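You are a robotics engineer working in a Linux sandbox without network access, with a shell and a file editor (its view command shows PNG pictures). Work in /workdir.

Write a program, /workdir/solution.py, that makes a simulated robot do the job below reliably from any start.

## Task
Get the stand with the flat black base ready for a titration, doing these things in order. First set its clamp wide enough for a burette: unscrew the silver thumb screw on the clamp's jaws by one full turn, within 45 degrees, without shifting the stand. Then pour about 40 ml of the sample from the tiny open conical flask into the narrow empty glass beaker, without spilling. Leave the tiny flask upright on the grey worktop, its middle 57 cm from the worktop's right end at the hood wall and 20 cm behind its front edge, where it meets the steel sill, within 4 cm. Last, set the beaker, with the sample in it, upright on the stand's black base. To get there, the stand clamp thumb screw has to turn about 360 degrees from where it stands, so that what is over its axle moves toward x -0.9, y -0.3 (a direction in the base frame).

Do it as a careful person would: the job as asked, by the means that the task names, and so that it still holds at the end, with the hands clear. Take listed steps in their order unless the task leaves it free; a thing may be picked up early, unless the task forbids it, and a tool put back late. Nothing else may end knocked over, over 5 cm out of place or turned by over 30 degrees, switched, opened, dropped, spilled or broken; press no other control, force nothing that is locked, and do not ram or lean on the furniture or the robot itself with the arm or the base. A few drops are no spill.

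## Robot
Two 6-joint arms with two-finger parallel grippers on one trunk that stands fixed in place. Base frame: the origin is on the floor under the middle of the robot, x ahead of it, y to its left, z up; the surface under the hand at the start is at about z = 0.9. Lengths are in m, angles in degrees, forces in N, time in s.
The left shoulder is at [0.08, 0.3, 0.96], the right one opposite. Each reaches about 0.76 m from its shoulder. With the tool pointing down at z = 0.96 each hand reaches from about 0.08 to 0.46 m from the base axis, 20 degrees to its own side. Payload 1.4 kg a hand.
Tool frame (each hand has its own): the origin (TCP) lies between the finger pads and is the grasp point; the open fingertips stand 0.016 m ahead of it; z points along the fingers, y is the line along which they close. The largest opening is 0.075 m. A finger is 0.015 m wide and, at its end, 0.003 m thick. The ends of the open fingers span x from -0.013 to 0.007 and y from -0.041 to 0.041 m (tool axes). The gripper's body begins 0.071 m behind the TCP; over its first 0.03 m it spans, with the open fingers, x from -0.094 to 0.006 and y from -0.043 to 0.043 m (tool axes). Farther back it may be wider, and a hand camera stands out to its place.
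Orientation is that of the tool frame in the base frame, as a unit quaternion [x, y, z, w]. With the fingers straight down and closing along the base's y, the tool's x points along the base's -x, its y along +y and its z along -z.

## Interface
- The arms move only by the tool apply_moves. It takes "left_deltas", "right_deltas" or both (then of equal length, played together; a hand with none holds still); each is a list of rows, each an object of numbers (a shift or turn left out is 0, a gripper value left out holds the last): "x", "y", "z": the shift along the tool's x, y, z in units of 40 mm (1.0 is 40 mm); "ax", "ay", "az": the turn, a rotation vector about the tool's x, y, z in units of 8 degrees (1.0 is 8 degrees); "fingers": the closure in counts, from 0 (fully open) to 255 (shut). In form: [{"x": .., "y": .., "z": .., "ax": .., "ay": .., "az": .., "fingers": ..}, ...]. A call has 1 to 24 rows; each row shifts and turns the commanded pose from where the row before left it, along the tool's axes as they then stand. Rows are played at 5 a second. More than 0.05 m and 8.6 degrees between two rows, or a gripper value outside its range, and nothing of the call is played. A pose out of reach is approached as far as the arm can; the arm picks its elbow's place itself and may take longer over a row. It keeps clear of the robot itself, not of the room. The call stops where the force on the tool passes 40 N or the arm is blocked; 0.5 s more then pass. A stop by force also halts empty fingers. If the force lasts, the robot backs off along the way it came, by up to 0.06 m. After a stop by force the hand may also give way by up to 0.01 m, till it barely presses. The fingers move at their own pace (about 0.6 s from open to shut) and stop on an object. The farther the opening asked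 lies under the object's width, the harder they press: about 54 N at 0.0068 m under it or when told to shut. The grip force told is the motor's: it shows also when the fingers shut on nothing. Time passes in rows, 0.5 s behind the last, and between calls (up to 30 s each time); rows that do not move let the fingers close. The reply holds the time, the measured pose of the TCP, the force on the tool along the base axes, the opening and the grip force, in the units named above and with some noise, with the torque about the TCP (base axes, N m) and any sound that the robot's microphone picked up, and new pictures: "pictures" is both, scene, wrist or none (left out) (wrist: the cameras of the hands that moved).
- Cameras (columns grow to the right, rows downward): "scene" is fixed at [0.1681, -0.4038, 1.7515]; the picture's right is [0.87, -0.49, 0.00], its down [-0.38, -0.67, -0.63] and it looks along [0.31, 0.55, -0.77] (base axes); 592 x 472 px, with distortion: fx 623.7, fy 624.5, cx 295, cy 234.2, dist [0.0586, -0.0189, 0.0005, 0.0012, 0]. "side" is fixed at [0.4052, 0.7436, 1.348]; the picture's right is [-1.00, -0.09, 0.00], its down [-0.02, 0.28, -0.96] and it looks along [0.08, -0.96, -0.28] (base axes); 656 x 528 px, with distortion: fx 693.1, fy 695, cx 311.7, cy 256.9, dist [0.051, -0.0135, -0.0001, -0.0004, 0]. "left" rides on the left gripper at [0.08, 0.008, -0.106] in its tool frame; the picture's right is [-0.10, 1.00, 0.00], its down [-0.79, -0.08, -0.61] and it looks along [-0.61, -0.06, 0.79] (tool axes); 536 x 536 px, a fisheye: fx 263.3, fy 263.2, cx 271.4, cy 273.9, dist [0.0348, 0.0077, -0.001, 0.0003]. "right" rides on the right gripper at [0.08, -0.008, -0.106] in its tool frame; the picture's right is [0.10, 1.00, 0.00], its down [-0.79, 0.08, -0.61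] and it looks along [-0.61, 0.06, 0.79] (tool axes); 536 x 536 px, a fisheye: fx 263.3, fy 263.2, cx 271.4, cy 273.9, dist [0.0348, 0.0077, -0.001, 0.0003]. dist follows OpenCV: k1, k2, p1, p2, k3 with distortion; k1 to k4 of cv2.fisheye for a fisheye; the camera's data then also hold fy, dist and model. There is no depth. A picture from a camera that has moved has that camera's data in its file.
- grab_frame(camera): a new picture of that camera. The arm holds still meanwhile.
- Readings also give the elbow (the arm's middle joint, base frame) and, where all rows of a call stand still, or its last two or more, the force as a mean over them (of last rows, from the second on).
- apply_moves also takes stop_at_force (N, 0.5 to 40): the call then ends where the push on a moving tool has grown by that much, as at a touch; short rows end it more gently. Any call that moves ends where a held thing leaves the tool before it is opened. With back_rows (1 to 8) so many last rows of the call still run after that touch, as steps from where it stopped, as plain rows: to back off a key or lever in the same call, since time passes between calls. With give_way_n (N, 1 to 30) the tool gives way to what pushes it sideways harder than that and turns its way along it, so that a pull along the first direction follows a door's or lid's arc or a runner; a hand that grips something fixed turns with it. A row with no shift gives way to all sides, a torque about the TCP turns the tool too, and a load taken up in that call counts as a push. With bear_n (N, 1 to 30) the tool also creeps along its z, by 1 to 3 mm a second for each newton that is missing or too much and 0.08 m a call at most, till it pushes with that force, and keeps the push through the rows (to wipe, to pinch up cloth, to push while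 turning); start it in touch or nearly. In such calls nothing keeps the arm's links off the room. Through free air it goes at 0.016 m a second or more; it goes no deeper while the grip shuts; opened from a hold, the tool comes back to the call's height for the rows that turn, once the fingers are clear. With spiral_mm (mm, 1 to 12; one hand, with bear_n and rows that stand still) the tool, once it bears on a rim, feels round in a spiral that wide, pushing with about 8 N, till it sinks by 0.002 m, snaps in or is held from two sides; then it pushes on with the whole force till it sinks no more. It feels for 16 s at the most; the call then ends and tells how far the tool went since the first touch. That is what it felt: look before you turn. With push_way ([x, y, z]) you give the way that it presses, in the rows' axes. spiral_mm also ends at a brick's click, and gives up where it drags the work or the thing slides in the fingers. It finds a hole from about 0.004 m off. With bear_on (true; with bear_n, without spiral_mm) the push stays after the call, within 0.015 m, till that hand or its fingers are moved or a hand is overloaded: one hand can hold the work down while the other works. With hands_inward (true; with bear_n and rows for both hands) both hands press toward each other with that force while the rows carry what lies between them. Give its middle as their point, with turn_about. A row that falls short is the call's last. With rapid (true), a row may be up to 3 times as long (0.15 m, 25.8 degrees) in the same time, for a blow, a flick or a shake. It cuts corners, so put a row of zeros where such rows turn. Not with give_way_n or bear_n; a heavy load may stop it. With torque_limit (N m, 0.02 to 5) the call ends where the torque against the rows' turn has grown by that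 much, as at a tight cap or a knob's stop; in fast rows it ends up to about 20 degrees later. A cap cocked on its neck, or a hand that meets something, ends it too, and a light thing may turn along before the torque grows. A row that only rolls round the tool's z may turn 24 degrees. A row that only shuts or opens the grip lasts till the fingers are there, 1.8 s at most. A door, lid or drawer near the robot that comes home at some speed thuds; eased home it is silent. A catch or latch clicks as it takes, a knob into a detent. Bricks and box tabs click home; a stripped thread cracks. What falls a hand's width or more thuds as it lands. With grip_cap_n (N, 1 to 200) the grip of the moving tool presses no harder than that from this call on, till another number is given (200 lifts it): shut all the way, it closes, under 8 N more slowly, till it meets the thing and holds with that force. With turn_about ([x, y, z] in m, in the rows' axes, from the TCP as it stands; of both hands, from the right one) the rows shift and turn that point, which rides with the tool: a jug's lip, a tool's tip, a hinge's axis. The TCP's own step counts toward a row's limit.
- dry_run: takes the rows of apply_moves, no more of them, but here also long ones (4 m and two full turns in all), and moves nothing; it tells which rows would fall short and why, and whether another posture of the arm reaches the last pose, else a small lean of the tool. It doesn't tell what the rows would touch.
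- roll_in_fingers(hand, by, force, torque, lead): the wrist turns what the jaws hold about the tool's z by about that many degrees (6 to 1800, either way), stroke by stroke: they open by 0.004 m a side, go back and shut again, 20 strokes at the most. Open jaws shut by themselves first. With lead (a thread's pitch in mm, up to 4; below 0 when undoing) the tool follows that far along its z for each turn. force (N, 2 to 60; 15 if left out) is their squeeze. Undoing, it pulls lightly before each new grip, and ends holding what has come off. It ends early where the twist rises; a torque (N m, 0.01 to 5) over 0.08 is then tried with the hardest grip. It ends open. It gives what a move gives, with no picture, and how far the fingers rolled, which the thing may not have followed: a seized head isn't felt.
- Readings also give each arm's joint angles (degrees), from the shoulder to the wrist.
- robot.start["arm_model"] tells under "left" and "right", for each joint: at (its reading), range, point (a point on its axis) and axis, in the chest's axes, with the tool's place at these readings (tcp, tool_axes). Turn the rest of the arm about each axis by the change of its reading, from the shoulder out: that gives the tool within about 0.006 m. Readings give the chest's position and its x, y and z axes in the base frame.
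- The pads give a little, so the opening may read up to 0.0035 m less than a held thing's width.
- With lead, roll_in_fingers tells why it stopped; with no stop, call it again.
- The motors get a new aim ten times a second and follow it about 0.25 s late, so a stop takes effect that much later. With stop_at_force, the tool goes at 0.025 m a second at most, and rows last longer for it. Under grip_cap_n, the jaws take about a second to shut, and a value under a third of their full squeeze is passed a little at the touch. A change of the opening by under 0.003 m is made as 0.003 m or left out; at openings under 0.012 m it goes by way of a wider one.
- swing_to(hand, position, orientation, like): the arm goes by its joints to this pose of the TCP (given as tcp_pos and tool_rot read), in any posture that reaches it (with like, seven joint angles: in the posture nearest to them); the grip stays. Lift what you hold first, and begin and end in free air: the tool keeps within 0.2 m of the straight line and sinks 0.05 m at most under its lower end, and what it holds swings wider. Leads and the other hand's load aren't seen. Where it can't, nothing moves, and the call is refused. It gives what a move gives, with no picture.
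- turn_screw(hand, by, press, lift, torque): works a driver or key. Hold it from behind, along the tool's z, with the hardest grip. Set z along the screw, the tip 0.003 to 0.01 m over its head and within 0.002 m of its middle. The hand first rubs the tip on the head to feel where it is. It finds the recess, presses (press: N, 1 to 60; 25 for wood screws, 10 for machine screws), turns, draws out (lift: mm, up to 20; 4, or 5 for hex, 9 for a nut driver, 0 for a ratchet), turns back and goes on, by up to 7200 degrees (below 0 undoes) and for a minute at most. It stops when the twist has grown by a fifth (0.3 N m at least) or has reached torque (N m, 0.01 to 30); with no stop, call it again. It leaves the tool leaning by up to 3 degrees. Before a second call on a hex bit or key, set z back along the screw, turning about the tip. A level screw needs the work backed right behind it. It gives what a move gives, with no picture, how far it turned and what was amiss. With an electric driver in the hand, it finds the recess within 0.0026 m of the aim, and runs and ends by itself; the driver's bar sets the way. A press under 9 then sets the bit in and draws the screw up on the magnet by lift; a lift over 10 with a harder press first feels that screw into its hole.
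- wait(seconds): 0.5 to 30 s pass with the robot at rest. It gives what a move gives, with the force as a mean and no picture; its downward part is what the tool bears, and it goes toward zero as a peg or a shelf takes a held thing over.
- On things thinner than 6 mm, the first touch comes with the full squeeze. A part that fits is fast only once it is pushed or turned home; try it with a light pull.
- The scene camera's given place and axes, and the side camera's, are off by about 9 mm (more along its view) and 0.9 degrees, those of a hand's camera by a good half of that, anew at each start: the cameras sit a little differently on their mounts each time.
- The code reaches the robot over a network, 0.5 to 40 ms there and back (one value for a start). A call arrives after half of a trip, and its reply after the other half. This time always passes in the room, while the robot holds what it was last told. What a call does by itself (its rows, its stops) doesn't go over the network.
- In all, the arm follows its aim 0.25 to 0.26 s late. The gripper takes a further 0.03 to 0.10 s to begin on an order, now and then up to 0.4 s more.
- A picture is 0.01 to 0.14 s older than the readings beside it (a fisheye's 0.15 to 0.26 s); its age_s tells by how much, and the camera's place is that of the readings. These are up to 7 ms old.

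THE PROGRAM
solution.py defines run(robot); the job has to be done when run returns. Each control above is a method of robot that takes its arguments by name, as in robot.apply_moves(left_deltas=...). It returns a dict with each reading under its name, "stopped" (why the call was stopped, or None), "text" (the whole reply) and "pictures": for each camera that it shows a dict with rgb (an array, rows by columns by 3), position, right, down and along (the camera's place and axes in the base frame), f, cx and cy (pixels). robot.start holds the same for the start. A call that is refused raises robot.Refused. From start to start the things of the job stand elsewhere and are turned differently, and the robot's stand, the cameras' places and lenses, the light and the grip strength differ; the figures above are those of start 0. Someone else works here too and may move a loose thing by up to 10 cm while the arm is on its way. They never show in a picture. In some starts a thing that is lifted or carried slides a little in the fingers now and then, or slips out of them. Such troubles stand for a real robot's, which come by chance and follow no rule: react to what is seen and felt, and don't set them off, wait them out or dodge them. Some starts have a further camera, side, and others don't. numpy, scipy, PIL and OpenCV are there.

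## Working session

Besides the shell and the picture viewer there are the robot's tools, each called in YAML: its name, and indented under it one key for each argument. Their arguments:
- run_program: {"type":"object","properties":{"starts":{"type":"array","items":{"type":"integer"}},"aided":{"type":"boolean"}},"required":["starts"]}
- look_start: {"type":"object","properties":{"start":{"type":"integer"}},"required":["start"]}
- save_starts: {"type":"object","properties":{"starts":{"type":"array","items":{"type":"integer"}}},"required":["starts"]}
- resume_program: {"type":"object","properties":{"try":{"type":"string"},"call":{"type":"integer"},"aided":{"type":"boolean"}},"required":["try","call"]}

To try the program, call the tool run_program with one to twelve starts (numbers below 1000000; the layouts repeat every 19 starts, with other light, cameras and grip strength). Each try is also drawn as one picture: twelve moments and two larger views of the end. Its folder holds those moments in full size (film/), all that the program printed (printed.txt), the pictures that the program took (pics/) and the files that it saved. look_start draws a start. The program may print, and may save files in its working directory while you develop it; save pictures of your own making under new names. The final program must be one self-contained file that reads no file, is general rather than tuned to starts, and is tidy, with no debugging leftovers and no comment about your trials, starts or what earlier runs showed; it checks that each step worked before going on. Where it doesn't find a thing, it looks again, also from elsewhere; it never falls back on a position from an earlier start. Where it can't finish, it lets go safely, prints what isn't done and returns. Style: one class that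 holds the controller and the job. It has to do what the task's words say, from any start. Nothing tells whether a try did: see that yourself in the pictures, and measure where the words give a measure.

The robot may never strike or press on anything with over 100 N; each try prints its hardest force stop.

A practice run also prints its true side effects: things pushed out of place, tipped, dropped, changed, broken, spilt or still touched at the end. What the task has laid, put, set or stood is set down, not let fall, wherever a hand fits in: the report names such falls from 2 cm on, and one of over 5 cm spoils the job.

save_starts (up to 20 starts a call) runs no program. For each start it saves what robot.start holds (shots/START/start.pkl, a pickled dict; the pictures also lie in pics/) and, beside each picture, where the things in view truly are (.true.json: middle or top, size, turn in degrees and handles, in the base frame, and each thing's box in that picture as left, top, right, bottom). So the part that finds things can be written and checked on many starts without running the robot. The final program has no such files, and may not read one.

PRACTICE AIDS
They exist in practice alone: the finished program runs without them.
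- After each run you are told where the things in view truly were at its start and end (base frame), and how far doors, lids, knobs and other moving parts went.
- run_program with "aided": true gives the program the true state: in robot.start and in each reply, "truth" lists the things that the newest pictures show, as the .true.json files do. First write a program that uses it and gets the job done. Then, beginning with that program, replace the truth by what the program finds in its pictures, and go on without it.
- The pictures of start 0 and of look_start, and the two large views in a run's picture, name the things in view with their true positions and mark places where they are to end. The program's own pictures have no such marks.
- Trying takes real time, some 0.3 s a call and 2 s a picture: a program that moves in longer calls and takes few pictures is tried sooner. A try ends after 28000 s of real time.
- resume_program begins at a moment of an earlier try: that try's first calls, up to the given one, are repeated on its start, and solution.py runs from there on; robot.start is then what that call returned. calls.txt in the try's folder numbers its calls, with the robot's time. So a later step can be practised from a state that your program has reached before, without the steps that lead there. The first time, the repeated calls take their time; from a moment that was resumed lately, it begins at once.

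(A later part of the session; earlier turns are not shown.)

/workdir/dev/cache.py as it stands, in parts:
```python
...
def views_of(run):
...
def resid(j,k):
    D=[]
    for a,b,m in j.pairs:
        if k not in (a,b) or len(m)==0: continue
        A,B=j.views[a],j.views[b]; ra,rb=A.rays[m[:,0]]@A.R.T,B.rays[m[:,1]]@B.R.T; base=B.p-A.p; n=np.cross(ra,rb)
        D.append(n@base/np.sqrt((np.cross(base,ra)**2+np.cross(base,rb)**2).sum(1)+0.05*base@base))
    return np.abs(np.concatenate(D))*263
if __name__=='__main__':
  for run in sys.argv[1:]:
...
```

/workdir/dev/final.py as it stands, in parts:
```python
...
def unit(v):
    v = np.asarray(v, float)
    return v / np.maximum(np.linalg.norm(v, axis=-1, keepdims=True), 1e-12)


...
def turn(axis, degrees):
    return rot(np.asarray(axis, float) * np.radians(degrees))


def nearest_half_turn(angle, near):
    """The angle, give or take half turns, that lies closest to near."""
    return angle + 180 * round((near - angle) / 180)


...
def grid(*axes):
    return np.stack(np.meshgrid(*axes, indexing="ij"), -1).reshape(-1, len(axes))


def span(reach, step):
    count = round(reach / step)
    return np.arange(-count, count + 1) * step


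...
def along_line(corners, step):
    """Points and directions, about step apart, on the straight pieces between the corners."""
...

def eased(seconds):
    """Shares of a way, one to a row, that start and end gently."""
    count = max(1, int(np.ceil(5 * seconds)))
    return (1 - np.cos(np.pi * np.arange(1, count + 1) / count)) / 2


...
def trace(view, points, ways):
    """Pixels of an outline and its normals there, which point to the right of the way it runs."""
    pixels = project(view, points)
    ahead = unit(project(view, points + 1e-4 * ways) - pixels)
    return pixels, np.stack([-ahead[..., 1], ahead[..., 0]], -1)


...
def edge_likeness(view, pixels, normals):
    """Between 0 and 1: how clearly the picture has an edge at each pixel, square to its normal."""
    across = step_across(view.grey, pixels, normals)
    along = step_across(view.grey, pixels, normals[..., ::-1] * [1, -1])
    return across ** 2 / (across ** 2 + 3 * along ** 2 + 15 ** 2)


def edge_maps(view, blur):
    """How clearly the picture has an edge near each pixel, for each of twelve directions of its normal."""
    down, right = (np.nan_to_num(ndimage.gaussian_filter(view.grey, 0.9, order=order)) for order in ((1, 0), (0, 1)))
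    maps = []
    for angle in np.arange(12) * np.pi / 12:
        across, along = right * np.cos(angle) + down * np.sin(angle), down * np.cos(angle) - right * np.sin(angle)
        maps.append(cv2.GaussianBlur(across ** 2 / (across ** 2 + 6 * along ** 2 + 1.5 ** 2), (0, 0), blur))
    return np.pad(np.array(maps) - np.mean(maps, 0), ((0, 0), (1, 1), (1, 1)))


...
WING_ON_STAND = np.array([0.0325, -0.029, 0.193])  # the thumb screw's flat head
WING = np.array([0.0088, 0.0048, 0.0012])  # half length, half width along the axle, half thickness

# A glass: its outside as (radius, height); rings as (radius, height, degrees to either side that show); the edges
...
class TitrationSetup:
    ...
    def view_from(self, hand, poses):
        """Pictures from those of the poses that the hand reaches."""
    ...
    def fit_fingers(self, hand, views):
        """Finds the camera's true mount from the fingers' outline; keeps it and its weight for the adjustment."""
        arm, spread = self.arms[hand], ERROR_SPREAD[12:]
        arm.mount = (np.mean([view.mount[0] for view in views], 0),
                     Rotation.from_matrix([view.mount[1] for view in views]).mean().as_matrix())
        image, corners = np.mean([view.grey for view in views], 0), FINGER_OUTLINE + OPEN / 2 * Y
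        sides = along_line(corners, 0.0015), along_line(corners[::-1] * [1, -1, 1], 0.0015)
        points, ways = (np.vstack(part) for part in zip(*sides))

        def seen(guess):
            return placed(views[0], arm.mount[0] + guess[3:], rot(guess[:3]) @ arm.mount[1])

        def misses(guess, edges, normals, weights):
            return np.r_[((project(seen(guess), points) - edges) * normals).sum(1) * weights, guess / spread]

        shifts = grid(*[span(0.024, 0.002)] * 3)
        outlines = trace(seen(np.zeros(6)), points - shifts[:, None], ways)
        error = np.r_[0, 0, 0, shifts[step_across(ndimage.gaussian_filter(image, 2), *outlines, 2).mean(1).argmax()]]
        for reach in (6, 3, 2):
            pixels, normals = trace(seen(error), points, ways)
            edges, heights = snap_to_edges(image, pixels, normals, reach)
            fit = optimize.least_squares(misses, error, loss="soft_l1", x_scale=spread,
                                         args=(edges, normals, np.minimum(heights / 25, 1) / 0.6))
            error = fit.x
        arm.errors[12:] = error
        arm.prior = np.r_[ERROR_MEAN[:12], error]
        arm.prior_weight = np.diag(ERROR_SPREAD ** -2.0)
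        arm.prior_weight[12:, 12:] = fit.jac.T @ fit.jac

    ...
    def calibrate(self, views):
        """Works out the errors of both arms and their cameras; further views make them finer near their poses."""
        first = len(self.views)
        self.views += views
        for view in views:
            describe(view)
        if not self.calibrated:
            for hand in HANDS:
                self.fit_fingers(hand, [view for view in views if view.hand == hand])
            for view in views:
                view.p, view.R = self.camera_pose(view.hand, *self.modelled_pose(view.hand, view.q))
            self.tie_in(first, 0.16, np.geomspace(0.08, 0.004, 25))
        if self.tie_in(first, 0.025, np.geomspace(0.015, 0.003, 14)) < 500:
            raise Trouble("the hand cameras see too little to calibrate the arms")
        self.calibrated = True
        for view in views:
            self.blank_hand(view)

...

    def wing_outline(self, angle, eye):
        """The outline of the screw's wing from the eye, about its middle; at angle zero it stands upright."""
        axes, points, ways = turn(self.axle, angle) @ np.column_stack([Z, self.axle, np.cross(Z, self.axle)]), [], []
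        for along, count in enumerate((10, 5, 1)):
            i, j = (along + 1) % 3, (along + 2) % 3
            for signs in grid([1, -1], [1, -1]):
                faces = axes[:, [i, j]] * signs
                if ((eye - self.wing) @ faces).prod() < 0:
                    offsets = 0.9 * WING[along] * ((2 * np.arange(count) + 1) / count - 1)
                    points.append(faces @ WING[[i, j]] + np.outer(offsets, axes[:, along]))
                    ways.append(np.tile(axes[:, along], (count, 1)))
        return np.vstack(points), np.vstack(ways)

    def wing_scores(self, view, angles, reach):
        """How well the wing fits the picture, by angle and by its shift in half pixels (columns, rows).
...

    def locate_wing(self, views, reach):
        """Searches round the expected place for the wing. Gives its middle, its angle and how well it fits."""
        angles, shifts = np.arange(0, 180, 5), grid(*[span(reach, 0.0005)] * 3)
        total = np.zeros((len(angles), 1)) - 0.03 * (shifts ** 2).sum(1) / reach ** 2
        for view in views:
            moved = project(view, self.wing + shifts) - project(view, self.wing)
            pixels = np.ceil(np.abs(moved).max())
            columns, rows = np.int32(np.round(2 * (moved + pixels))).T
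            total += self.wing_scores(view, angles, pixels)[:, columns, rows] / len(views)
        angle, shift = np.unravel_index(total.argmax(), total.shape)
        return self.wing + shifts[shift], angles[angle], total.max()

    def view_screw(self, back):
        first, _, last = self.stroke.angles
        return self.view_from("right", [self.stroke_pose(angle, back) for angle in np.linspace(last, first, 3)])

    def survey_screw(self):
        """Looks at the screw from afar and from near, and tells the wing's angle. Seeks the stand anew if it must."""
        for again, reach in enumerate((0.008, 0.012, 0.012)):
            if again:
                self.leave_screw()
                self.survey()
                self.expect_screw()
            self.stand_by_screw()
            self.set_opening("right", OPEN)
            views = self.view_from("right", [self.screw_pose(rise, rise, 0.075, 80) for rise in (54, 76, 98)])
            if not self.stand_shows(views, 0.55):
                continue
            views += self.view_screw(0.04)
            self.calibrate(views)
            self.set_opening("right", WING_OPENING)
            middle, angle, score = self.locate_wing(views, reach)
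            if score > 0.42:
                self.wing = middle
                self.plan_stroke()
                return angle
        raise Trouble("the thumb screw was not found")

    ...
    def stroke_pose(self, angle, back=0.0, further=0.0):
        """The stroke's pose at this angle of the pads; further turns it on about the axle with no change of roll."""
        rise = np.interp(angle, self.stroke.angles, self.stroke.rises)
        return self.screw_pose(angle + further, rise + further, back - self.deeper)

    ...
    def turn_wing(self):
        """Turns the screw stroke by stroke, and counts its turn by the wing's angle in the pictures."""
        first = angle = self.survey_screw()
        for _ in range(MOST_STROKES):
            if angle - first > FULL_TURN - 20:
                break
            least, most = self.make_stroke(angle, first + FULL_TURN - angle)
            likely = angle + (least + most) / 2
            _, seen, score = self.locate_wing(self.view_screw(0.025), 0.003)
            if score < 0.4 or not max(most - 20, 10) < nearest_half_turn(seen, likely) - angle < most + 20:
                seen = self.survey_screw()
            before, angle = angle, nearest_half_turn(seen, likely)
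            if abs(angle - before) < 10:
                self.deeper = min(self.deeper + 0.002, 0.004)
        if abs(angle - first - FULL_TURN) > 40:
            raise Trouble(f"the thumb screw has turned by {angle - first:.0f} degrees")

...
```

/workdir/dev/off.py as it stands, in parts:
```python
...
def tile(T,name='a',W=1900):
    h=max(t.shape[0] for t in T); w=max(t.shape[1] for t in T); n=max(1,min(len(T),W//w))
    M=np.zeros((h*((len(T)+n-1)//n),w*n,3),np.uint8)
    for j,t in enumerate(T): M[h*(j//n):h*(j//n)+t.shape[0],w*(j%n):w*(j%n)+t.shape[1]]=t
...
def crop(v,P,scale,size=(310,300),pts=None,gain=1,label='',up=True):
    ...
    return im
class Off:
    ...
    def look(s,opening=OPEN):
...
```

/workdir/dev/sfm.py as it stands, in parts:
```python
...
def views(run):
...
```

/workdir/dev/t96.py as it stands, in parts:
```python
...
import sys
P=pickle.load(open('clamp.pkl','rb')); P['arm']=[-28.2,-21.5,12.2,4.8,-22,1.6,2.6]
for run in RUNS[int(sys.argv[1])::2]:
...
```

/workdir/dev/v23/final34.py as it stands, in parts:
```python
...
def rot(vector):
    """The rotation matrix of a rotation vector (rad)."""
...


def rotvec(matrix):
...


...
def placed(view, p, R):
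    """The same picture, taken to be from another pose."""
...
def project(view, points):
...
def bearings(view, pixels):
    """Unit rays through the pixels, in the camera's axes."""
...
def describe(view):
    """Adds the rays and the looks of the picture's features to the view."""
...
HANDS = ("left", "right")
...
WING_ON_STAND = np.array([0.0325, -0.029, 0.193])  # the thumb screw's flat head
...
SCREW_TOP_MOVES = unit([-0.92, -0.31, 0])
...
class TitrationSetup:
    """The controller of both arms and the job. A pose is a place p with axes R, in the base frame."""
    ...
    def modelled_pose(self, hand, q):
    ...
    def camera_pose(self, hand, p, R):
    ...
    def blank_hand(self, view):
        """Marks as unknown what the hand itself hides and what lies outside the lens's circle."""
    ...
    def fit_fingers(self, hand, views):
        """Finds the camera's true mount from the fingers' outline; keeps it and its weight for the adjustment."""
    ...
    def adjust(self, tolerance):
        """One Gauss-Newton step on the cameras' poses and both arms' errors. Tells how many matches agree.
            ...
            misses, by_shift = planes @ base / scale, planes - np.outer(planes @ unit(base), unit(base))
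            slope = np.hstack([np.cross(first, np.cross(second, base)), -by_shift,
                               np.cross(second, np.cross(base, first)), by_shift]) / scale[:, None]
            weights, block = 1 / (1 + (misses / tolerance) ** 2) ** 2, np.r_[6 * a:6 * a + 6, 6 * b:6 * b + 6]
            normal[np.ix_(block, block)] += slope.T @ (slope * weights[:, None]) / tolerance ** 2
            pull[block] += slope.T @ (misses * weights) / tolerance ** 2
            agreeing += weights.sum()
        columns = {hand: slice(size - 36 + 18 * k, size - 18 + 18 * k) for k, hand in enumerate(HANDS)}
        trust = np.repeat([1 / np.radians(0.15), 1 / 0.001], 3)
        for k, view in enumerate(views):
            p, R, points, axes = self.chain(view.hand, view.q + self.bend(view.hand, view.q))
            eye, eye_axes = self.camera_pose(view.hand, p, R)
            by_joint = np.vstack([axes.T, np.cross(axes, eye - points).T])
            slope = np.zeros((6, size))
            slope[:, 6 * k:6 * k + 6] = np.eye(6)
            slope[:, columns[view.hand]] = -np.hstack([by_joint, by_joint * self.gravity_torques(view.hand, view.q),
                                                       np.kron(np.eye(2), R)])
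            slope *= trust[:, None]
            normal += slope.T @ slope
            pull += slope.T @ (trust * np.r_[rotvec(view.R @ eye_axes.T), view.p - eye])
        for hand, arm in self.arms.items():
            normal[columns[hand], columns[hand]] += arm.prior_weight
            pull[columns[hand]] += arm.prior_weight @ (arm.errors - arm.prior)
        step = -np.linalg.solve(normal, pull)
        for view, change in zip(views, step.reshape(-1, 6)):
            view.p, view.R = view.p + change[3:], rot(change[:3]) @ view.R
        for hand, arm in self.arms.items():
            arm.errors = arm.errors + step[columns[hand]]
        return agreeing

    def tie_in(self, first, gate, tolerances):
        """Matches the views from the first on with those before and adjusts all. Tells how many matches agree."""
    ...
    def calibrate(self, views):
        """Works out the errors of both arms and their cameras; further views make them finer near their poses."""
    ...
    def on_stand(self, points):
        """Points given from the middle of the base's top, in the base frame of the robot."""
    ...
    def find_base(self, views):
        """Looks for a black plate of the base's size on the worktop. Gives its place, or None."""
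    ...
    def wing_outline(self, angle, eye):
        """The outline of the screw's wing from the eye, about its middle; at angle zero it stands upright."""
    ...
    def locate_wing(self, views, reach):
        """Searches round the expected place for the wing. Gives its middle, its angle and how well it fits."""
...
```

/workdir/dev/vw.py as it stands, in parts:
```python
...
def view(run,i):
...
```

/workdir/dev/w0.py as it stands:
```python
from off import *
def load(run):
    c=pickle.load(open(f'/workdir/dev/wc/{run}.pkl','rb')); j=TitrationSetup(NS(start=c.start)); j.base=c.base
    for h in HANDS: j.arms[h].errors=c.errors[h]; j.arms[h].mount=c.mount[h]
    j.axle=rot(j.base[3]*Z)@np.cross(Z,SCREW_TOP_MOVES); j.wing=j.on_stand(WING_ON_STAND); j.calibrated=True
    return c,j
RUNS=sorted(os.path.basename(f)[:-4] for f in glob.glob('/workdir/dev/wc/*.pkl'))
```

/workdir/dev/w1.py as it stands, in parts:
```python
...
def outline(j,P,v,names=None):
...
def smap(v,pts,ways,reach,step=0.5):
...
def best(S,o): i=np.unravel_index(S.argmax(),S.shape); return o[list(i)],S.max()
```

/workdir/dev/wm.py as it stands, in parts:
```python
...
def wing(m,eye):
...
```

```bash
cd /workdir/dev; export OMP_NUM_THREADS=1; cat > t99.py <<'EOF'
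from cache import *
from w1 import smap,outline,frame,best
import sys,copy
P=pickle.load(open('clamp.pkl','rb')); P['arm']=[-28.2,-21.5,12.2,4.8,-22,1.6,2.6]
def pixels(j,W,a=160):
    C=[]
    for v in W:
        pts,ways=j.wing_outline(a,v.p); A,o=smap(v,j.wing+pts,ways,10); B,_=smap(v,*outline(j,P,v),10)
        C.append(project(v,j.wing)+best(A+ndimage.grey_dilation(B,(3,3)),o)[0])
    return C
def report(j,W,C,label):
    out=[]
    for kind in (0,1):
        U=[placed(v,*j.camera_pose('right',*j.modelled_pose('right',v.q))) if kind else v for v in W]
        f=optimize.least_squares(lambda p:np.concatenate([project(v,p)-c for v,c in zip(U,C)]),j.wing); out.append(np.sqrt((f.fun**2).mean()))
    d=np.array([np.r_[np.degrees(rotvec(v.R@j.camera_pose(v.hand,*j.modelled_pose(v.hand,v.q))[1].T)),1000*(v.p-j.camera_pose(v.hand,*j.modelled_pose(v.hand,v.q))[0])] for v in j.views])
    e=j.arms['right'].errors
    print(f'  {label:8s} px rms adj {out[0]:.2f} model {out[1]:.2f} | view dev {np.sqrt((d[:,:3]**2).mean()):.3f} deg {np.sqrt((d[:,3:]**2).mean()):.2f} mm | near inl',[int((resid(j,k)<1).sum()) for k in range(19,22)],'mount',np.degrees(e[12:15]).round(2),(e[15:]*1000).round(1),'q',np.degrees(e[:6]).round(1),flush=True)
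if __name__=='__main__':
  for run in sys.argv[1:]:
    start,V=views_of(run); j=TitrationSetup(NS(start=start)); j.calibrate(V[:16]); j.base=j.find_base(V[:16]); W=V[16:22]
    for v in W: v.p,v.R=j.camera_pose('right',*j.modelled_pose('right',v.q))
    j.calibrate(W); j.axle=rot(j.base[3]*Z)@np.cross(Z,SCREW_TOP_MOVES); j.wing=j.on_stand(WING_ON_STAND); j.wing=j.locate_wing(W,0.008)[0]
    C=pixels(j,W); print(run,'finger fit',np.degrees(j.arms['right'].prior[12:15]).round(2),(j.arms['right'].prior[15:]*1000).round(1)); report(j,W,C,'as is')
    j.tie_in(16,0.025,np.geomspace(0.015,0.003,14)); [j.adjust(0.003) for _ in range(30)]; report(j,W,C,'longer')
    for arm in j.arms.values():
        cov=np.linalg.inv(arm.prior_weight); cov[15:,15:]+=np.eye(3)*0.004**2; arm.prior_weight=np.linalg.inv(cov)
    j.tie_in(16,0.025,np.geomspace(0.015,0.003,25)); report(j,W,C,'loose')
EOF
(python3 t99.py 036_start245 029_start225 033_start235 > /tmp/a.txt &  python3 t99.py 033_start238 030_start207 033_start239 > /tmp/b.txt; wait); cat /tmp/a.txt /tmp/b.txt
```

```text
036_start245 finger fit [-0.4  -0.01  0.23] [ 4.1 -0.9 -0.2]
  as is    px rms adj 1.96 model 2.32 | view dev 0.108 deg 0.60 mm | near inl [718, 562, 322] mount [-0.53  0.02  0.03] [ 4.  -1.5 -0.3] q [-0.9 -0.2 -0.4  0.1  0.6 -1.3]
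  longer   px rms adj 0.82 model 1.16 | view dev 0.103 deg 0.73 mm | near inl [914, 573, 524] mount [-0.53 -0.03  0.04] [ 4.1 -1.5 -0.2] q [-0.8 -0.3  0.4 -0.6  0.5 -1.4]
  loose    px rms adj 0.99 model 0.94 | view dev 0.097 deg 0.64 mm | near inl [910, 582, 527] mount [-0.53 -0.05  0.03] [ 5.3 -1.9 -2.4] q [-0.9 -0.2  0.4 -0.8  0.5 -1.4]
029_start225 finger fit [-0.11 -0.86  0.04] [-3.5 -3.9  3.1]
  as is    px rms adj 2.31 model 2.55 | view dev 0.130 deg 0.65 mm | near inl [639, 403, 413] mount [-0.23 -0.73 -0.13] [-3.8 -4.4  3. ] q [-0.8 -0.7 -0.8 -2.8 -1.9 -0.4]
  longer   px rms adj 1.44 model 1.76 | view dev 0.117 deg 0.77 mm | near inl [645, 417, 398] mount [-0.17 -0.77 -0.06] [-3.7 -4.2  3. ] q [-0.8 -0.6 -0.4 -3.3 -2.  -0.6]
  loose    px rms adj 1.39 model 1.87 | view dev 0.115 deg 0.62 mm | near inl [645, 409, 394] mount [-0.18 -0.77 -0.06] [-2.4 -3.8  1.7] q [-0.8 -0.5 -0.5 -3.4 -2.  -0.6]
033_start235 finger fit [ 0.18  0.09 -0.08] [-0.4  3.6  2.6]
  as is    px rms adj 0.58 model 0.96 | view dev 0.081 deg 0.52 mm | near inl [400, 270, 238] mount [ 0.13  0.16 -0.17] [-0.5  3.3  2.5] q [ 0.8  0.1  0.4  1.3 -0.5 -2.1]
  longer   px rms adj 0.89 model 1.02 | view dev 0.083 deg 0.55 mm | near inl [403, 284, 235] mount [ 0.11  0.15 -0.19] [-0.5  3.3  2.5] q [ 0.7  0.1  0.5  1.3 -0.5 -2.1]
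  loose    px rms adj 0.85 model 1.00 | view dev 0.084 deg 0.51 mm | near inl [402, 282, 235] mount [ 0.13  0.14 -0.17] [-0.1  3.3  1.8] q [ 0.7  0.   0.5  1.3 -0.5 -2.1]
033_start238 finger fit [-0.3  -0.19  0.09] [-7.2 -2.7  7.8]
  as is    px rms adj 1.90 model 2.02 | view dev 0.105 deg 0.73 mm | near inl [282, 218, 199] mount [-0.36 -0.04 -0.01] [-7.4 -3.   7.6] q [-0.7 -0.6 -0.4  0.5  0.1 -2.4]
  longer   px rms adj 1.09 model 1.40 | view dev 0.105 deg 0.80 mm | near inl [287, 227, 198] mount [-0.38 -0.05 -0.04] [-7.4 -3.1  7.6] q [-0.7 -0.5 -0.2  0.2  0.1 -2.4]
  loose    px rms adj 1.24 model 1.83 | view dev 0.097 deg 0.72 mm | near inl [291, 229, 204] mount [-0.36 -0.05  0.  ] [-6.5 -2.1  5.4] q [-0.7 -0.3 -0.3  0.2  0.1 -2.5]
030_start207 finger fit [-0.29  0.06 -0.04] [ 1.2  2.8 -1. ]
  as is    px rms adj 1.07 model 1.51 | view dev 0.091 deg 0.54 mm | near inl [467, 372, 277] mount [-0.42  0.19 -0.24] [ 0.9  2.1 -1.2] q [-0.8 -0.4  0.2 -0.5  0.6 -1.6]
  longer   px rms adj 0.98 model 0.98 | view dev 0.096 deg 0.61 mm | near inl [610, 381, 412] mount [-0.4   0.18 -0.2 ] [ 1.   2.3 -1.2] q [-0.9 -0.5  0.6 -0.9  0.5 -1.7]
  loose    px rms adj 1.06 model 0.90 | view dev 0.094 deg 0.59 mm | near inl [627, 376, 408] mount [-0.39  0.18 -0.2 ] [ 2.2  2.3 -2.1] q [-0.8 -0.3  0.6 -1.   0.5 -1.7]
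033_start239 finger fit [ 0.5  -0.18  0.12] [ 0.7 -3.9 -6.9]
  as is    px rms adj 0.98 model 1.32 | view dev 0.104 deg 0.50 mm | near inl [650, 583, 529] mount [ 0.29 -0.07 -0.17] [ 0.5 -4.9 -7. ] q [-1.2  0.6 -0.5  3.8  3.7  0.3]
  longer   px rms adj 1.07 model 1.41 | view dev 0.111 deg 0.51 mm | near inl [658, 574, 545] mount [ 0.28 -0.07 -0.19] [ 0.5 -4.9 -7. ] q [-1.2  0.6 -0.6  3.9  3.7  0.3]
  loose    px rms adj 1.04 model 1.46 | view dev 0.106 deg 0.47 mm | near inl [653, 405, 373] mount [ 0.28 -0.07 -0.2 ] [ 1.7 -5.1 -8.3] q [-1.3  0.7 -0.7  3.9  3.7  0.3]
```

```bash
cd /workdir/dev; export OMP_NUM_THREADS=1; cat > t100.py <<'EOF'
from t99 import *
import time,inspect,textwrap
src=textwrap.dedent(inspect.getsource(TitrationSetup.adjust)).replace('step = -np.linalg.solve(normal, pull)','step = -self.relax*np.linalg.solve(normal, pull)').replace('np.repeat([1 / np.radians(0.15), 1 / 0.001], 3)','np.repeat([1 / np.radians(0.15), 1 / 0.001], 3)/self.loose')
ns=dict(vars(F)); exec(src,ns); TitrationSetup.adjust=ns['adjust']; TitrationSetup.relax=1; TitrationSetup.loose=1
SH={**{k:(0,0) for k in (0,3,7,15,17,18)},13:(0,-.05),**{k:(0,-.1) for k in (4,8,12,14)},**{k:(.05,-.05) for k in (1,6,10)},11:(.05,0),16:(.05,0),**{k:(.05,.05) for k in (2,5,9)}}
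G=np.geomspace
VAR={'A':(1,1,[(0.025,G(.015,.003,14))]),'B':(1,1,[(0.025,G(.015,.003,60))]),'C':(1.8,1,[(0.025,G(.015,.003,30))]),
 'D':(1.8,1,[(0.025,G(.015,.004,20)),(0.012,G(.008,.003,20))]),'E':(1.8,1,[(0.025,G(.015,.004,20)),(0.012,G(.008,.002,30))]),'F':(1.8,2,[(0.025,G(.015,.004,20)),(0.012,G(.008,.003,20))])}
def rms(j,W,C,kind):
    U=[placed(v,*j.camera_pose('right',*j.modelled_pose('right',v.q))) if kind else v for v in W]
    f=optimize.least_squares(lambda p:np.concatenate([project(v,p)-c for v,c in zip(U,C)]),j.wing); return np.sqrt((f.fun**2).mean()),f.x
def fork(j):
    k=copy.copy(j); k.arms=copy.deepcopy(j.arms); k.views=[copy.copy(v) for v in j.views]; return k
seen={}
for r in sorted(os.path.basename(f)[:-4] for f in glob.glob('wc/*.pkl')): seen.setdefault(r[-3:],r)
for run in list(seen.values())[int(sys.argv[1])::2]:
    start,V=views_of(run); j0=TitrationSetup(NS(start=start)); V=V[:22]
    for v in V: describe(v)
    for h in HANDS: j0.fit_fingers(h,[v for v in V[:16] if v.hand==h])
    j0.views=V[:16]
    for v in j0.views: v.p,v.R=j0.camera_pose(v.hand,*j0.modelled_pose(v.hand,v.q))
    j0.tie_in(0,0.16,G(0.08,0.004,25)); R={}
    for name,(relax,loose,rounds) in VAR.items():
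        j=fork(j0); j.relax,j.loose=relax,loose
        for gate,tol in rounds: j.tie_in(0,gate,tol)
        j.base=j.find_base(j.views); W=[copy.copy(v) for v in V[16:]]
        for v in W: v.p,v.R=j.camera_pose('right',*j.modelled_pose('right',v.q))
        j.views+=W
        for gate,tol in rounds: j.tie_in(16,gate,tol)
        j.axle=rot(j.base[3]*Z)@np.cross(Z,SCREW_TOP_MOVES); j.wing=j.on_stand(WING_ON_STAND); R[name]=j,W
    j,W=R['D']; j.wing=j.locate_wing(W,0.008)[0]; C=pixels(j,W); out={}
    for name,(j,W) in R.items():
        a,_=rms(j,W,C,0); b,x=rms(j,W,C,1); out[name]=np.r_[a,b,(x-j.on_stand(WING_ON_STAND))*1000,(j.base[:3]-[0.517,-0.087,0.919]-np.r_[SH[int(run[-3:])%19],0])*1000]
    pickle.dump(out,open(f'/tmp/cal_{run}.pkl','wb'))
EOF
cat > t101.py <<'EOF'
import pickle,glob,numpy as np
np.set_printoptions(precision=2,suppress=True,linewidth=200)
D={f[-7:-4]:pickle.load(open(f,'rb')) for f in sorted(glob.glob('/tmp/cal_*.pkl'))}
print(len(D))
for n in next(iter(D.values())):
    A=np.array([d[n] for d in D.values()]); print(n,'adj',A[:,0].mean().round(2),A[:,0].max().round(2),'model',A[:,1].mean().round(2),A[:,1].max().round(2),'wing',A[:,2:5].mean(0),A[:,2:5].std(0),'base',A[:,5:].mean(0),A[:,5:].std(0))
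for k in ('245','225','238','207','219'):
    if k in D: print(k,[D[k][n][1].round(2).item() for n in D[k]])
EOF
rm -f /tmp/cal_*; time (python3 t100.py 0 & python3 t100.py 1; wait); python3 t101.py
```

```text
Still running in the background as job /tmp/bash_jobs.1000/6d35e57e6398 (pid 10937).
```

```bash
cat /tmp/bash_jobs.1000/6d35e57e6398/stdout; tail -5 /tmp/bash_jobs.1000/6d35e57e6398/stderr
```

```text
21
A adj 1.04 2.15 model 1.34 2.4 wing [-0.02 -1.07 -0.17] [1.86 1.23 1.28] base [ 8.73 15.28 -7.21] [ 5.06 11.53  2.7 ]
B adj 0.92 1.5 model 1.22 1.86 wing [-0.12 -1.09 -0.42] [1.77 1.2  1.42] base [ 8.75 15.27 -7.2 ] [ 5.08 11.66  2.66]
C adj 0.93 1.62 model 1.23 1.94 wing [-0.13 -1.09 -0.37] [1.77 1.18 1.45] base [ 8.74 15.25 -7.22] [ 5.07 11.65  2.69]
D adj 1.03 1.67 model 1.26 1.97 wing [ 0.01 -1.09 -0.39] [1.79 1.32 1.29] base [ 8.72 15.22 -7.23] [ 5.16 11.54  2.67]
E adj 1.0 1.61 model 1.24 1.93 wing [ 0.04 -1.06 -0.44] [1.77 1.37 1.44] base [ 8.71 15.13 -7.21] [ 5.17 11.54  2.68]
F adj 1.23 2.98 model 1.41 3.19 wing [ 0.06 -1.55 -0.02] [2.31 1.92 1.52] base [ 8.72 16.03 -7.23] [ 4.76 10.09  2.72]
245 [2.4, 1.49, 1.5, 1.91, 1.79, 1.95]
225 [2.4, 1.81, 1.84, 1.97, 1.93, 3.19]
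238 [2.15, 1.86, 1.94, 1.91, 1.82, 1.86]
207 [1.46, 1.18, 1.18, 1.14, 1.12, 1.49]
219 [1.45, 1.32, 1.31, 1.26, 1.26, 1.28]

real	20m56.696s
user	33m51.828s
sys	1m53.383s
```

```bash
cd /workdir/dev; export OMP_NUM_THREADS=1; python3 - <<'EOF'
s=open('final.py').read()
def rep(a,b):
    global s
    assert s.count(a)==1,(s.count(a),a); s=s.replace(a,b)
rep('''def eased(seconds):''','''def joined(outlines):
    return tuple(np.vstack(part) for part in zip(*outlines))


def box_outline(middle, size, axes, eye):
    """Points and directions on the silhouette of a box with these half sizes along its axes, from the eye."""
    edges = []
    for along, across in enumerate(([1, 2], [2, 0], [0, 1])):
        for signs in grid([1, -1], [1, -1]):
            faces = axes[:, across] * signs
            if ((eye - middle) @ faces).prod() < 0:
                ends = middle + faces @ size[across] + np.outer([-0.9, 0.9], size[along] * axes[:, along])
                edges.append(along_line(ends, 0.0016))
    return joined(edges)


def bar_outline(ends, radius, eye):
    """Points and directions on the silhouette of a round bar, from the eye."""
    points, ways = along_line(ends, 0.003)
    aside = radius * unit(np.cross(ways, eye - points))
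    return joined([(points + aside, ways), (points - aside, ways)])


def eased(seconds):''')
rep('''def edge_maps(view, blur):''','''def outline_scores(view, outline, reach):
    """How well the outline fits the picture, by its shift in half pixels (columns, rows)."""
    offsets, (pixels, normals) = span(reach, 0.5), trace(view, *outline)
    return edge_likeness(view, pixels + grid(offsets, offsets)[:, None], normals).mean(1).reshape(len(offsets), -1)


def lenient(scores, reach, cost):
    """Such scores, stacked, where a fit within reach counts too, at a cost for each square pixel that it lies off."""
    costs = cost * span(reach, 0.5) ** 2
    return ndimage.grey_dilation(scores, structure=-np.add.outer(costs, costs)[None])


def edge_maps(view, blur):''')
rep('''        sides = along_line(corners, 0.0015), along_line(corners[::-1] * [1, -1, 1], 0.0015)
        points, ways = (np.vstack(part) for part in zip(*sides))
''','''        points, ways = joined([along_line(corners, 0.0015), along_line(corners[::-1] * [1, -1, 1], 0.0015)])
''')
rep('''WING = np.array([0.0088, 0.0048, 0.0012])  # half length, half width along the axle, half thickness
''','''
# The clamp from the middle of that wing: x toward its jaws, y out along the screw's axle, z up.
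WING = np.array([0.0012, 0.0048, 0.0088])  # half sizes as it stands upright
BOSS = np.array([[-40, -18.4, 17.6], [11.4, 10, 7.2]]) / 1000  # middle, half sizes
CLAMP_BARS = np.array([[-42, -18, -40, -42, -18, 6, 4.2],  # both ends and the radius of the rod under the boss,
                       [-43, -19, 30, -43, -19, 55, 4.2],  # the rod over it,
                       [-28, -21.5, 12.2, 5, -22, 1.6, 2.6],  # the clamp's arm
                       [12, -22.4, 0.4, 44, -18, 0.4, 2.4]]) / 1000  # and its jaws
''')
rep("np.geomspace(0.015, 0.003, 14)) < 500","np.geomspace(0.015, 0.003, 60)) < 500")
a=s.index("    def wing_outline(self"); b=s.index("    def locate_wing(self")
s=s[:a]+'''    def screw_scores(self, view, angles, reach):
        """How well the clamp fits the picture, by its wing's angle and by its shift in half pixels (columns, rows).

        The fixed parts keep the fit from taking one of them for the wing."""
        axes = np.column_stack([np.cross(self.axle, Z), self.axle, Z])
        own = placed(view, (view.p - self.wing) @ axes, axes.T @ view.R)
        bars = [bar_outline(bar[:6].reshape(2, 3), bar[6], own.p) for bar in CLAMP_BARS]
        fixed = outline_scores(own, joined([box_outline(*BOSS, np.eye(3), own.p), *bars]), reach)
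        wings = [outline_scores(own, box_outline(np.zeros(3), WING, turn(Y, angle), own.p), reach) for angle in angles]
        return lenient(wings + lenient(fixed[None], 1.0, 0.03), 2.5, 0.012) / 2

'''+s[b:]
rep("total = np.zeros((len(angles), 1)) - 0.03 * (shifts","total = np.zeros((len(angles), 1)) - 0.015 * (shifts")
rep("self.wing_scores(view, angles, pixels)","self.screw_scores(view, angles, pixels)")
rep('''    def view_screw(self, back):
        first, _, last = self.stroke.angles
        return self.view_from("right", [self.stroke_pose(angle, back) for angle in np.linspace(last, first, 3)])

    def survey_screw(self):
        """Looks at the screw from afar and from near, and tells the wing's angle. Seeks the stand anew if it must."""
''','''    def survey_screw(self, refine=False):
        """Looks at the screw from afar and from near, and tells the wing's angle. Seeks the stand anew if it must.

        With refine, the pictures first make the calibration finer."""
''')
rep('''            views += self.view_screw(0.04)
            self.calibrate(views)
''','''            first, _, last = self.stroke.angles
            views += self.view_from("right", [self.stroke_pose(angle, 0.04) for angle in np.linspace(last, first, 3)])
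            if refine or again:
                self.calibrate(views)
''')
rep("if score > 0.42:","if score > 0.45:")
rep("first = angle = self.survey_screw()","first = angle = self.survey_screw(refine=True)")
rep('''            likely = angle + (least + most) / 2
            _, seen, score = self.locate_wing(self.view_screw(0.025), 0.003)
            if score < 0.4 or not max(most - 20, 10) < nearest_half_turn(seen, likely) - angle < most + 20:
                seen = self.survey_screw()
            before, angle = angle, nearest_half_turn(seen, likely)
''','''            before, angle = angle, nearest_half_turn(self.survey_screw(), angle + (least + most) / 2)
''')
open('final.py','w').write(s)
EOF
awk 'length>120' final.py
cat > t102.py <<'EOF'
from w0 import *
import sys,time
E=[];N=[]
for run in RUNS[int(sys.argv[1])::2]:
    c,j=load(run)
    for k,g in enumerate(c.groups):
        if len(g)==6:
            g=[placed(v,*v.model) for v in g]; t=time.time(); m,a,s=j.locate_wing(g,0.008); t=time.time()-t
            E.append((np.nan if g[-1].true is None else (a-160-g[-1].true+90)%180-90,s,np.linalg.norm(m-j.wing)*1000*(k>0),t)); j.wing=m
    if len(N)<6:
        j.wing=j.wing+0.016*unit(np.random.randn(3)); N.append(j.locate_wing(c.groups[0],0.005)[2])
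E=np.array(E); print(len(E),'err',np.nanpercentile(E[:,0],[0,50,100]),'score',np.percentile(E[:,1],[0,10,50]),'shift',E[:,2].max(),'time',E[:,3].mean(),'off-target scores',np.round(N,2))
EOF
time (python3 t102.py 0 & python3 t102.py 1; wait)
```

```text
28 err [-5.   0.   3.7] score [0.5123 0.5467 0.5738] shift 2.2912878474778613 time 6.20624932221004 off-target scores [0.32 0.43 0.43 0.3  0.42 0.41]
28 err [-3.3  0.   2.3] score [0.5159 0.5339 0.5768] shift 2.9580398915497543 time 6.315630963870457 off-target scores [0.38 0.28 0.39 0.27 0.31 0.28]
real	3m14.421s
user	6m17.055s
sys	0m2.752s
```

```bash
cd /workdir/dev; export OMP_NUM_THREADS=1; cat > t79.py <<'EOF'
from off import *
import sys
st=sys.argv[1]; run=sys.argv[2]; most=int(sys.argv[3]) if len(sys.argv)>3 else 5
o=Off(f'{run}_start{st}',pickle.load(open(f'/workdir/shots/{st}/start.pkl','rb'))); j=o.j
V=[o.look() for _ in range(16)]; j.calibrate(V); j.base=j.find_base(V); j.axle=rot(j.base[3]*Z)@np.cross(Z,SCREW_TOP_MOVES); j.wing=j.on_stand(WING_ON_STAND)
T=[]; A=np.column_stack([np.cross(j.axle,Z),j.axle,Z])
while o.n<len(o.files) and 'right' in o.files[o.n] and len(T)<most:
    v=o.look(0.03); o.n-=1
    if np.linalg.norm(j.modelled_pose('right',v.q)[0]-j.wing)<0.06: o.n+=3; continue
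    V=[o.look() for _ in range(6)]
    if not T: j.calibrate(V)
    m,a,s=j.locate_wing(V,0.008); print('SURVEY',V[0].call,a,round(s,2),((m-j.wing)*1000).round(1),m); j.wing=m
    T.append([crop(v,m,3,(200,150),m+box_outline(np.zeros(3),WING,turn(Y,a),(v.p-m)@A)[0]@A.T,1.3,f'{v.call} {a}') for v in V])
tile(sum(T,[]),W=1200)
EOF
python3 t79.py 245 034 4
```

```text
SURVEY 69 160 0.51 [ 2.5 -2.  -0.5] [ 0.5651 -0.1086  1.1047]
SURVEY 203 35 0.45 [-1.  -4.5 -0.5] [ 0.5641 -0.1131  1.1042]
SURVEY 245 120 0.51 [0.5 0.  0.5] [ 0.5646 -0.1131  1.1047]
SURVEY 286 120 0.51 [-0.5  1.   0. ] [ 0.5641 -0.1121  1.1047]
```

View /workdir/pics/a.png

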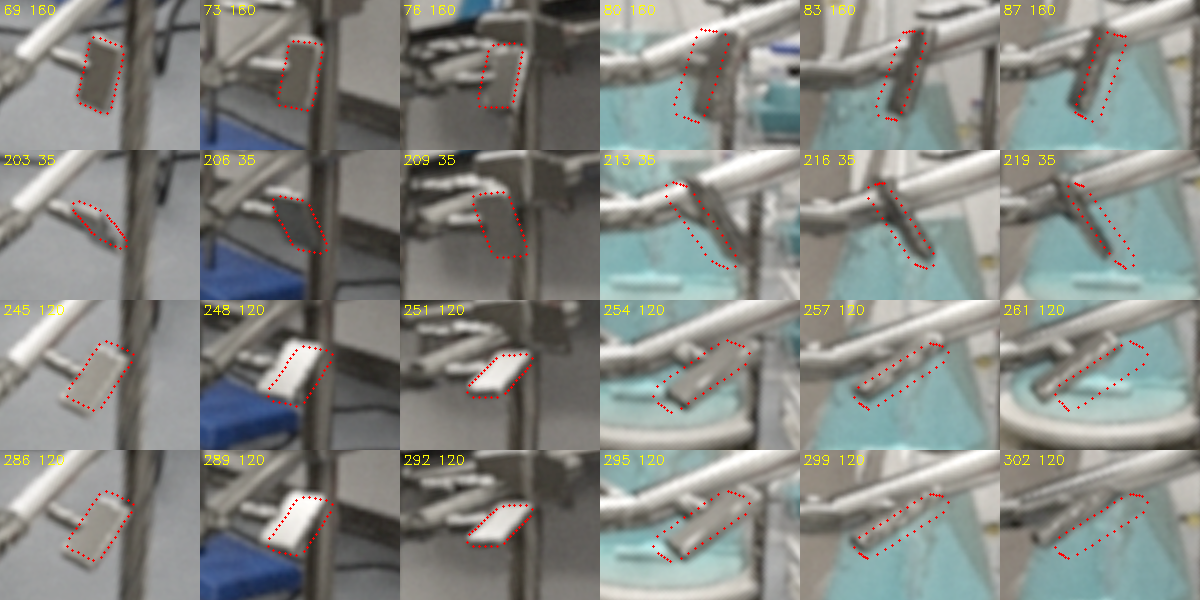

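```bash
cd /workdir/dev; export OMP_NUM_THREADS=1; cat > t103.py <<'EOF'
from cache import *
import sys
def fit3(j,v,a):
    A=np.column_stack([np.cross(j.axle,Z),j.axle,Z]); own=placed(v,(v.p-j.wing)@A,A.T@v.R); ray=unit(own.p); out=[]
    for d in span(0.014,0.002):
        o=placed(own,own.p-d*ray,own.R)
        fixed=joined([box_outline(*BOSS,np.eye(3),o.p)]+[bar_outline(b[:6].reshape(2,3),b[6],o.p) for b in CLAMP_BARS])
        S=outline_scores(o,fixed,9)+outline_scores(o,box_outline(np.zeros(3),WING,turn(Y,a),o.p),9); i=np.unravel_index(S.argmax(),S.shape)
        pix=project(o,np.zeros(3))+span(9,0.5)[list(i)]; out.append((S.max(),*(own.p+own.R@bearings(own,pix)*np.linalg.norm(o.p))))
    out=np.array(out); w=np.exp((out[:,0]-out[:,0].max())/0.015); return w@out[:,1:]/w.sum()*1000
def show(label,j,W):
    j.axle=rot(j.base[3]*Z)@np.cross(Z,SCREW_TOP_MOVES); j.wing=j.on_stand(WING_ON_STAND); j.wing,a,s=j.locate_wing(W,0.005)
    U=[placed(v,*j.camera_pose('right',*j.modelled_pose('right',v.q))) for v in W]
    print(label,a,round(s,2),'inl',[int((resid(j,k)<1).sum()) for k in range(16,22)],'q',np.degrees(j.arms['right'].errors[:6]).round(1),'\n    ',*[fit3(j,v,160).round(1) for v in U],flush=True)
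if __name__=='__main__':
  for run in sys.argv[1:]:
    if run=='off':
        o=Off('034_start245',pickle.load(open('/workdir/shots/245/start.pkl','rb'))); j=o.j; V=[o.look() for _ in range(16)]; j.calibrate(V); j.base=j.find_base(V); W=[o.look() for _ in range(6)]
    else:
        start,V=views_of(run); j=TitrationSetup(NS(start=start)); j.calibrate(V[:16]); j.base=j.find_base(V[:16]); W=V[16:22]
        for v in W: v.p,v.R=j.camera_pose('right',*j.modelled_pose('right',v.q))
    j.calibrate(W); show(run,j,W)
EOF
(python3 t103.py off 036_start245 029_start225 > /tmp/a.txt &  python3 t103.py 033_start238 030_start207 033_start239 > /tmp/b.txt; wait); cat /tmp/a.txt /tmp/b.txt
```

```text
off 160 0.5 inl [948, 1211, 864, 715, 525, 280] q [-1.1 -0.1 -0.4  0.   0.5 -1.5] 
     [-3.8 -3.5 -5.1] [-2.6 -2.7 -0.2] [-8.5 -3.5  1.7] [-4.1  0.7 -0.4] [-0.1  4.1  0.7] [2.8 0.  0.7]
036_start245 160 0.56 inl [954, 1174, 913, 716, 566, 319] q [-0.8 -0.3  0.2 -0.5  0.5 -1.4] 
     [-4.3 -4.5 -5.2] [-3.3 -3.4 -1.5] [-7.6 -4.9  1.5] [-2.1  0.3 -0.6] [-0.2  1.9  0.3] [ 1.2 -0.5  0.4]
029_start225 160 0.58 inl [765, 1053, 811, 635, 425, 411] q [-0.8 -0.7 -0.4 -3.2 -1.9 -0.5] 
     [-3.8 -5.9 -4.5] [-1.3 -2.2 -0.9] [-5.9 -4.5  1.6] [-4.  -1.6 -0.9] [-0.1  1.4 -0.1] [ 1.5 -0.5  0.6]
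033_start238 160 0.57 inl [511, 676, 512, 277, 218, 206] q [-0.6 -0.5 -0.3  0.4  0.1 -2.4] 
     [-2.8 -6.1 -3.6] [-4.6 -3.3 -1.5] [-8.3 -3.7  2. ] [-2.  -0.1  0.7] [0.6 1.8 0.9] [ 1.6 -0.6  1.5]
030_start207 160 0.59 inl [691, 911, 670, 471, 369, 280] q [-0.8 -0.4  0.4 -0.7  0.5 -1.7] 
     [-5.2 -5.  -5.2] [-1.1 -1.7 -1.1] [-2.6 -2.5  0.7] [-1.9  0.  -0.3] [ 0.3  1.6 -0. ] [ 1.2 -0.4  0.8]
033_start239 160 0.58 inl [613, 889, 656, 662, 588, 536] q [-1.2  0.6 -0.5  3.8  3.7  0.3] 
     [-4.1 -5.2 -6.3] [-1.4 -1.9 -0.8] [-7.3 -3.5  2.4] [ 0.9  2.9 -0.5] [3.2 7.  1.5] [2.1 3.4 0.8]
```

```bash
cd /workdir/dev; export OMP_NUM_THREADS=1; cat > t104.py <<'EOF'
from cache import *
import sys
def pr(j,a,b,m):
    A,B=j.views[a],j.views[b]; ra,rb=A.rays[m[:,0]]@A.R.T,B.rays[m[:,1]]@B.R.T; base=B.p-A.p; n=np.cross(ra,rb)
    return n@base/np.sqrt((np.cross(base,ra)**2+np.cross(base,rb)**2).sum(1)+0.05*base@base)*263
def table(j):
    for b in range(16,22):
        print(b,' '.join(f'{a}:{(np.abs(pr(j,a,b,m))<1).sum()}/{len(m)}' for a,bb,m in j.pairs if bb==b and (a>=16 or (np.abs(pr(j,a,b,m))<1).sum()>40)),'| missing',[a for a in range(16,b) if not any(p[:2]==(a,b) for p in j.pairs)],j.views[b].p.round(3))
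run=sys.argv[1]
start,V=views_of(run); j=TitrationSetup(NS(start=start)); j.calibrate(V[:16]); j.base=j.find_base(V[:16]); W=V[16:22]
for v in W: v.p,v.R=j.camera_pose('right',*j.modelled_pose('right',v.q))
j.calibrate(W); table(j); j.tie_in(16,0.025,np.geomspace(0.015,0.003,20)); table(j)
EOF
python3 t104.py 036_start245
```

```text
16 9:71/117 10:163/224 14:54/87 | missing [] [ 0.465 -0.254  1.213]
17 8:44/75 9:129/177 10:125/201 11:70/116 14:46/89 15:59/96 16:158/232 | missing [] [ 0.433 -0.266  1.155]
18 8:45/73 9:89/142 10:68/123 11:100/148 14:43/99 15:48/83 16:67/121 17:190/271 | missing [] [ 0.423 -0.269  1.086]
19 10:41/76 16:64/107 17:75/110 18:63/106 | missing [] [ 0.541 -0.258  1.125]
20 16:42/81 17:38/73 18:34/74 19:217/288 | missing [] [ 0.558 -0.263  1.109]
21 16:24/71 17:27/66 18:30/70 | missing [19, 20] [ 0.565 -0.261  1.123]
16 9:69/109 10:162/225 14:50/81 | missing [] [ 0.465 -0.254  1.211]
17 8:44/84 9:132/179 10:126/200 11:73/114 14:49/92 15:57/89 16:161/225 | missing [] [ 0.433 -0.266  1.154]
18 8:52/82 9:88/141 10:70/132 11:96/142 14:44/97 15:51/87 16:76/133 17:189/267 | missing [] [ 0.422 -0.269  1.086]
19 16:64/111 17:74/109 18:60/100 | missing [] [ 0.539 -0.258  1.124]
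20 16:44/72 17:39/75 18:34/75 19:220/299 | missing [] [ 0.558 -0.263  1.107]
21 16:28/73 17:30/64 18:30/69 19:203/269 | missing [20] [ 0.565 -0.262  1.123]
```

```bash
cd /workdir/dev; export OMP_NUM_THREADS=1; cat > t105.py <<'EOF'
from cache import *
import sys,copy,inspect,textwrap
for fn,reps in (('adjust',[('np.repeat([1 / np.radians(0.15), 1 / 0.001], 3)','np.repeat([1 / np.radians(self.tr[0]), 1 / self.tr[1]], 3)')]),('tie_in',[('> 0.02]','> self.least]')])):
    src=textwrap.dedent(inspect.getsource(getattr(TitrationSetup,fn)))
    for a,b in reps: assert a in src; src=src.replace(a,b)
    ns=dict(vars(F)); exec(src,ns); setattr(TitrationSetup,fn,ns[fn])
TitrationSetup.tr=(0.15,0.001); TitrationSetup.least=0.02
VAR={'B':(0.02,(.15,.001)),'G':(0.005,(.15,.001)),'H':(0.005,(.15,.0005)),'I':(0.005,(.08,.0005)),'J':(0.005,(.08,.001))}
def pixels(j,W,a=160):
    C=[]; A=np.column_stack([np.cross(j.axle,Z),j.axle,Z])
    for v in W:
        o=placed(v,(v.p-j.wing)@A,A.T@v.R); fixed=joined([box_outline(*BOSS,np.eye(3),o.p)]+[bar_outline(b[:6].reshape(2,3),b[6],o.p) for b in CLAMP_BARS])
        S=lenient(outline_scores(o,fixed,9)[None],1,0.03)[0]+outline_scores(o,box_outline(np.zeros(3),WING,turn(Y,a),o.p),9)
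        C.append(project(v,j.wing)+span(9,0.5)[list(np.unravel_index(S.argmax(),S.shape))])
    return C
def rms(j,W,C,kind):
    U=[placed(v,*j.camera_pose('right',*j.modelled_pose('right',v.q))) if kind else v for v in W]
    f=optimize.least_squares(lambda p:np.concatenate([project(v,p)-c for v,c in zip(U,C)]),j.wing); return np.sqrt((f.fun**2).mean()),f.x
def fork(j):
    k=copy.copy(j); k.arms=copy.deepcopy(j.arms); k.views=[copy.copy(v) for v in j.views]; return k
seen={}
for r in sorted(os.path.basename(f)[:-4] for f in glob.glob('wc/*.pkl')): seen.setdefault(r[-3:],r)
for st in ['245','225','238','207','219','239','233','240','223','220','229','236'][int(sys.argv[1])::2]:
    run=seen[st]; start,V=views_of(run); j0=TitrationSetup(NS(start=start)); j0.calibrate(V[:16]); j0.base=j0.find_base(V[:16]); R={}
    for v in V[16:22]: v.p,v.R=j0.camera_pose('right',*j0.modelled_pose('right',v.q)); describe(v); j0.blank_hand(v)
    j0.axle=rot(j0.base[3]*Z)@np.cross(Z,SCREW_TOP_MOVES); j0.wing=j0.on_stand(WING_ON_STAND)
    for name,(least,tr) in VAR.items():
        j=fork(j0); j.least,j.tr=least,tr; W=[copy.copy(v) for v in V[16:22]]; j.views+=W; j.tie_in(16,0.025,np.geomspace(.015,.003,60)); R[name]=j,W
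    j,W=R['G']; j.wing=j.locate_wing(W,0.006)[0]; C=pixels(j,W); out={}
    for name,(j,W) in R.items():
        a,_=rms(j,W,C,0); b,x=rms(j,W,C,1); out[name]=np.r_[a,b,(x-j.on_stand(WING_ON_STAND))*1000,0,0,0]
    pickle.dump(out,open(f'/tmp/cal_{run}.pkl','wb'))
EOF
rm -f /tmp/cal_*; time (python3 t105.py 0 & python3 t105.py 1; wait); python3 t101.py
```

```text
12
B adj 0.98 1.45 model 1.3 1.79 wing [ 0.65 -0.41 -0.85] [1.73 0.74 1.59] base [0. 0. 0.] [0. 0. 0.]
G adj 1.05 1.85 model 1.32 2.02 wing [ 0.69 -0.3  -0.91] [1.64 0.85 1.61] base [0. 0. 0.] [0. 0. 0.]
H adj 1.01 1.79 model 1.29 2.06 wing [ 0.56 -0.77 -0.41] [1.57 0.81 1.74] base [0. 0. 0.] [0. 0. 0.]
I adj 0.92 1.69 model 1.17 1.86 wing [ 0.53 -0.42 -1.43] [1.54 0.88 1.68] base [0. 0. 0.] [0. 0. 0.]
J adj 0.95 1.59 model 1.21 1.82 wing [ 0.52  0.18 -1.65] [1.54 0.95 1.68] base [0. 0. 0.] [0. 0. 0.]
245 [1.45, 1.39, 1.16, 1.04, 1.19]
225 [1.79, 2.02, 2.06, 1.86, 1.82]
238 [1.73, 1.74, 1.65, 1.41, 1.59]
207 [1.22, 1.4, 1.35, 1.06, 1.18]
219 [1.12, 1.08, 1.0, 0.94, 1.03]
real	5m3.454s
user	9m25.128s
sys	0m17.303s
```

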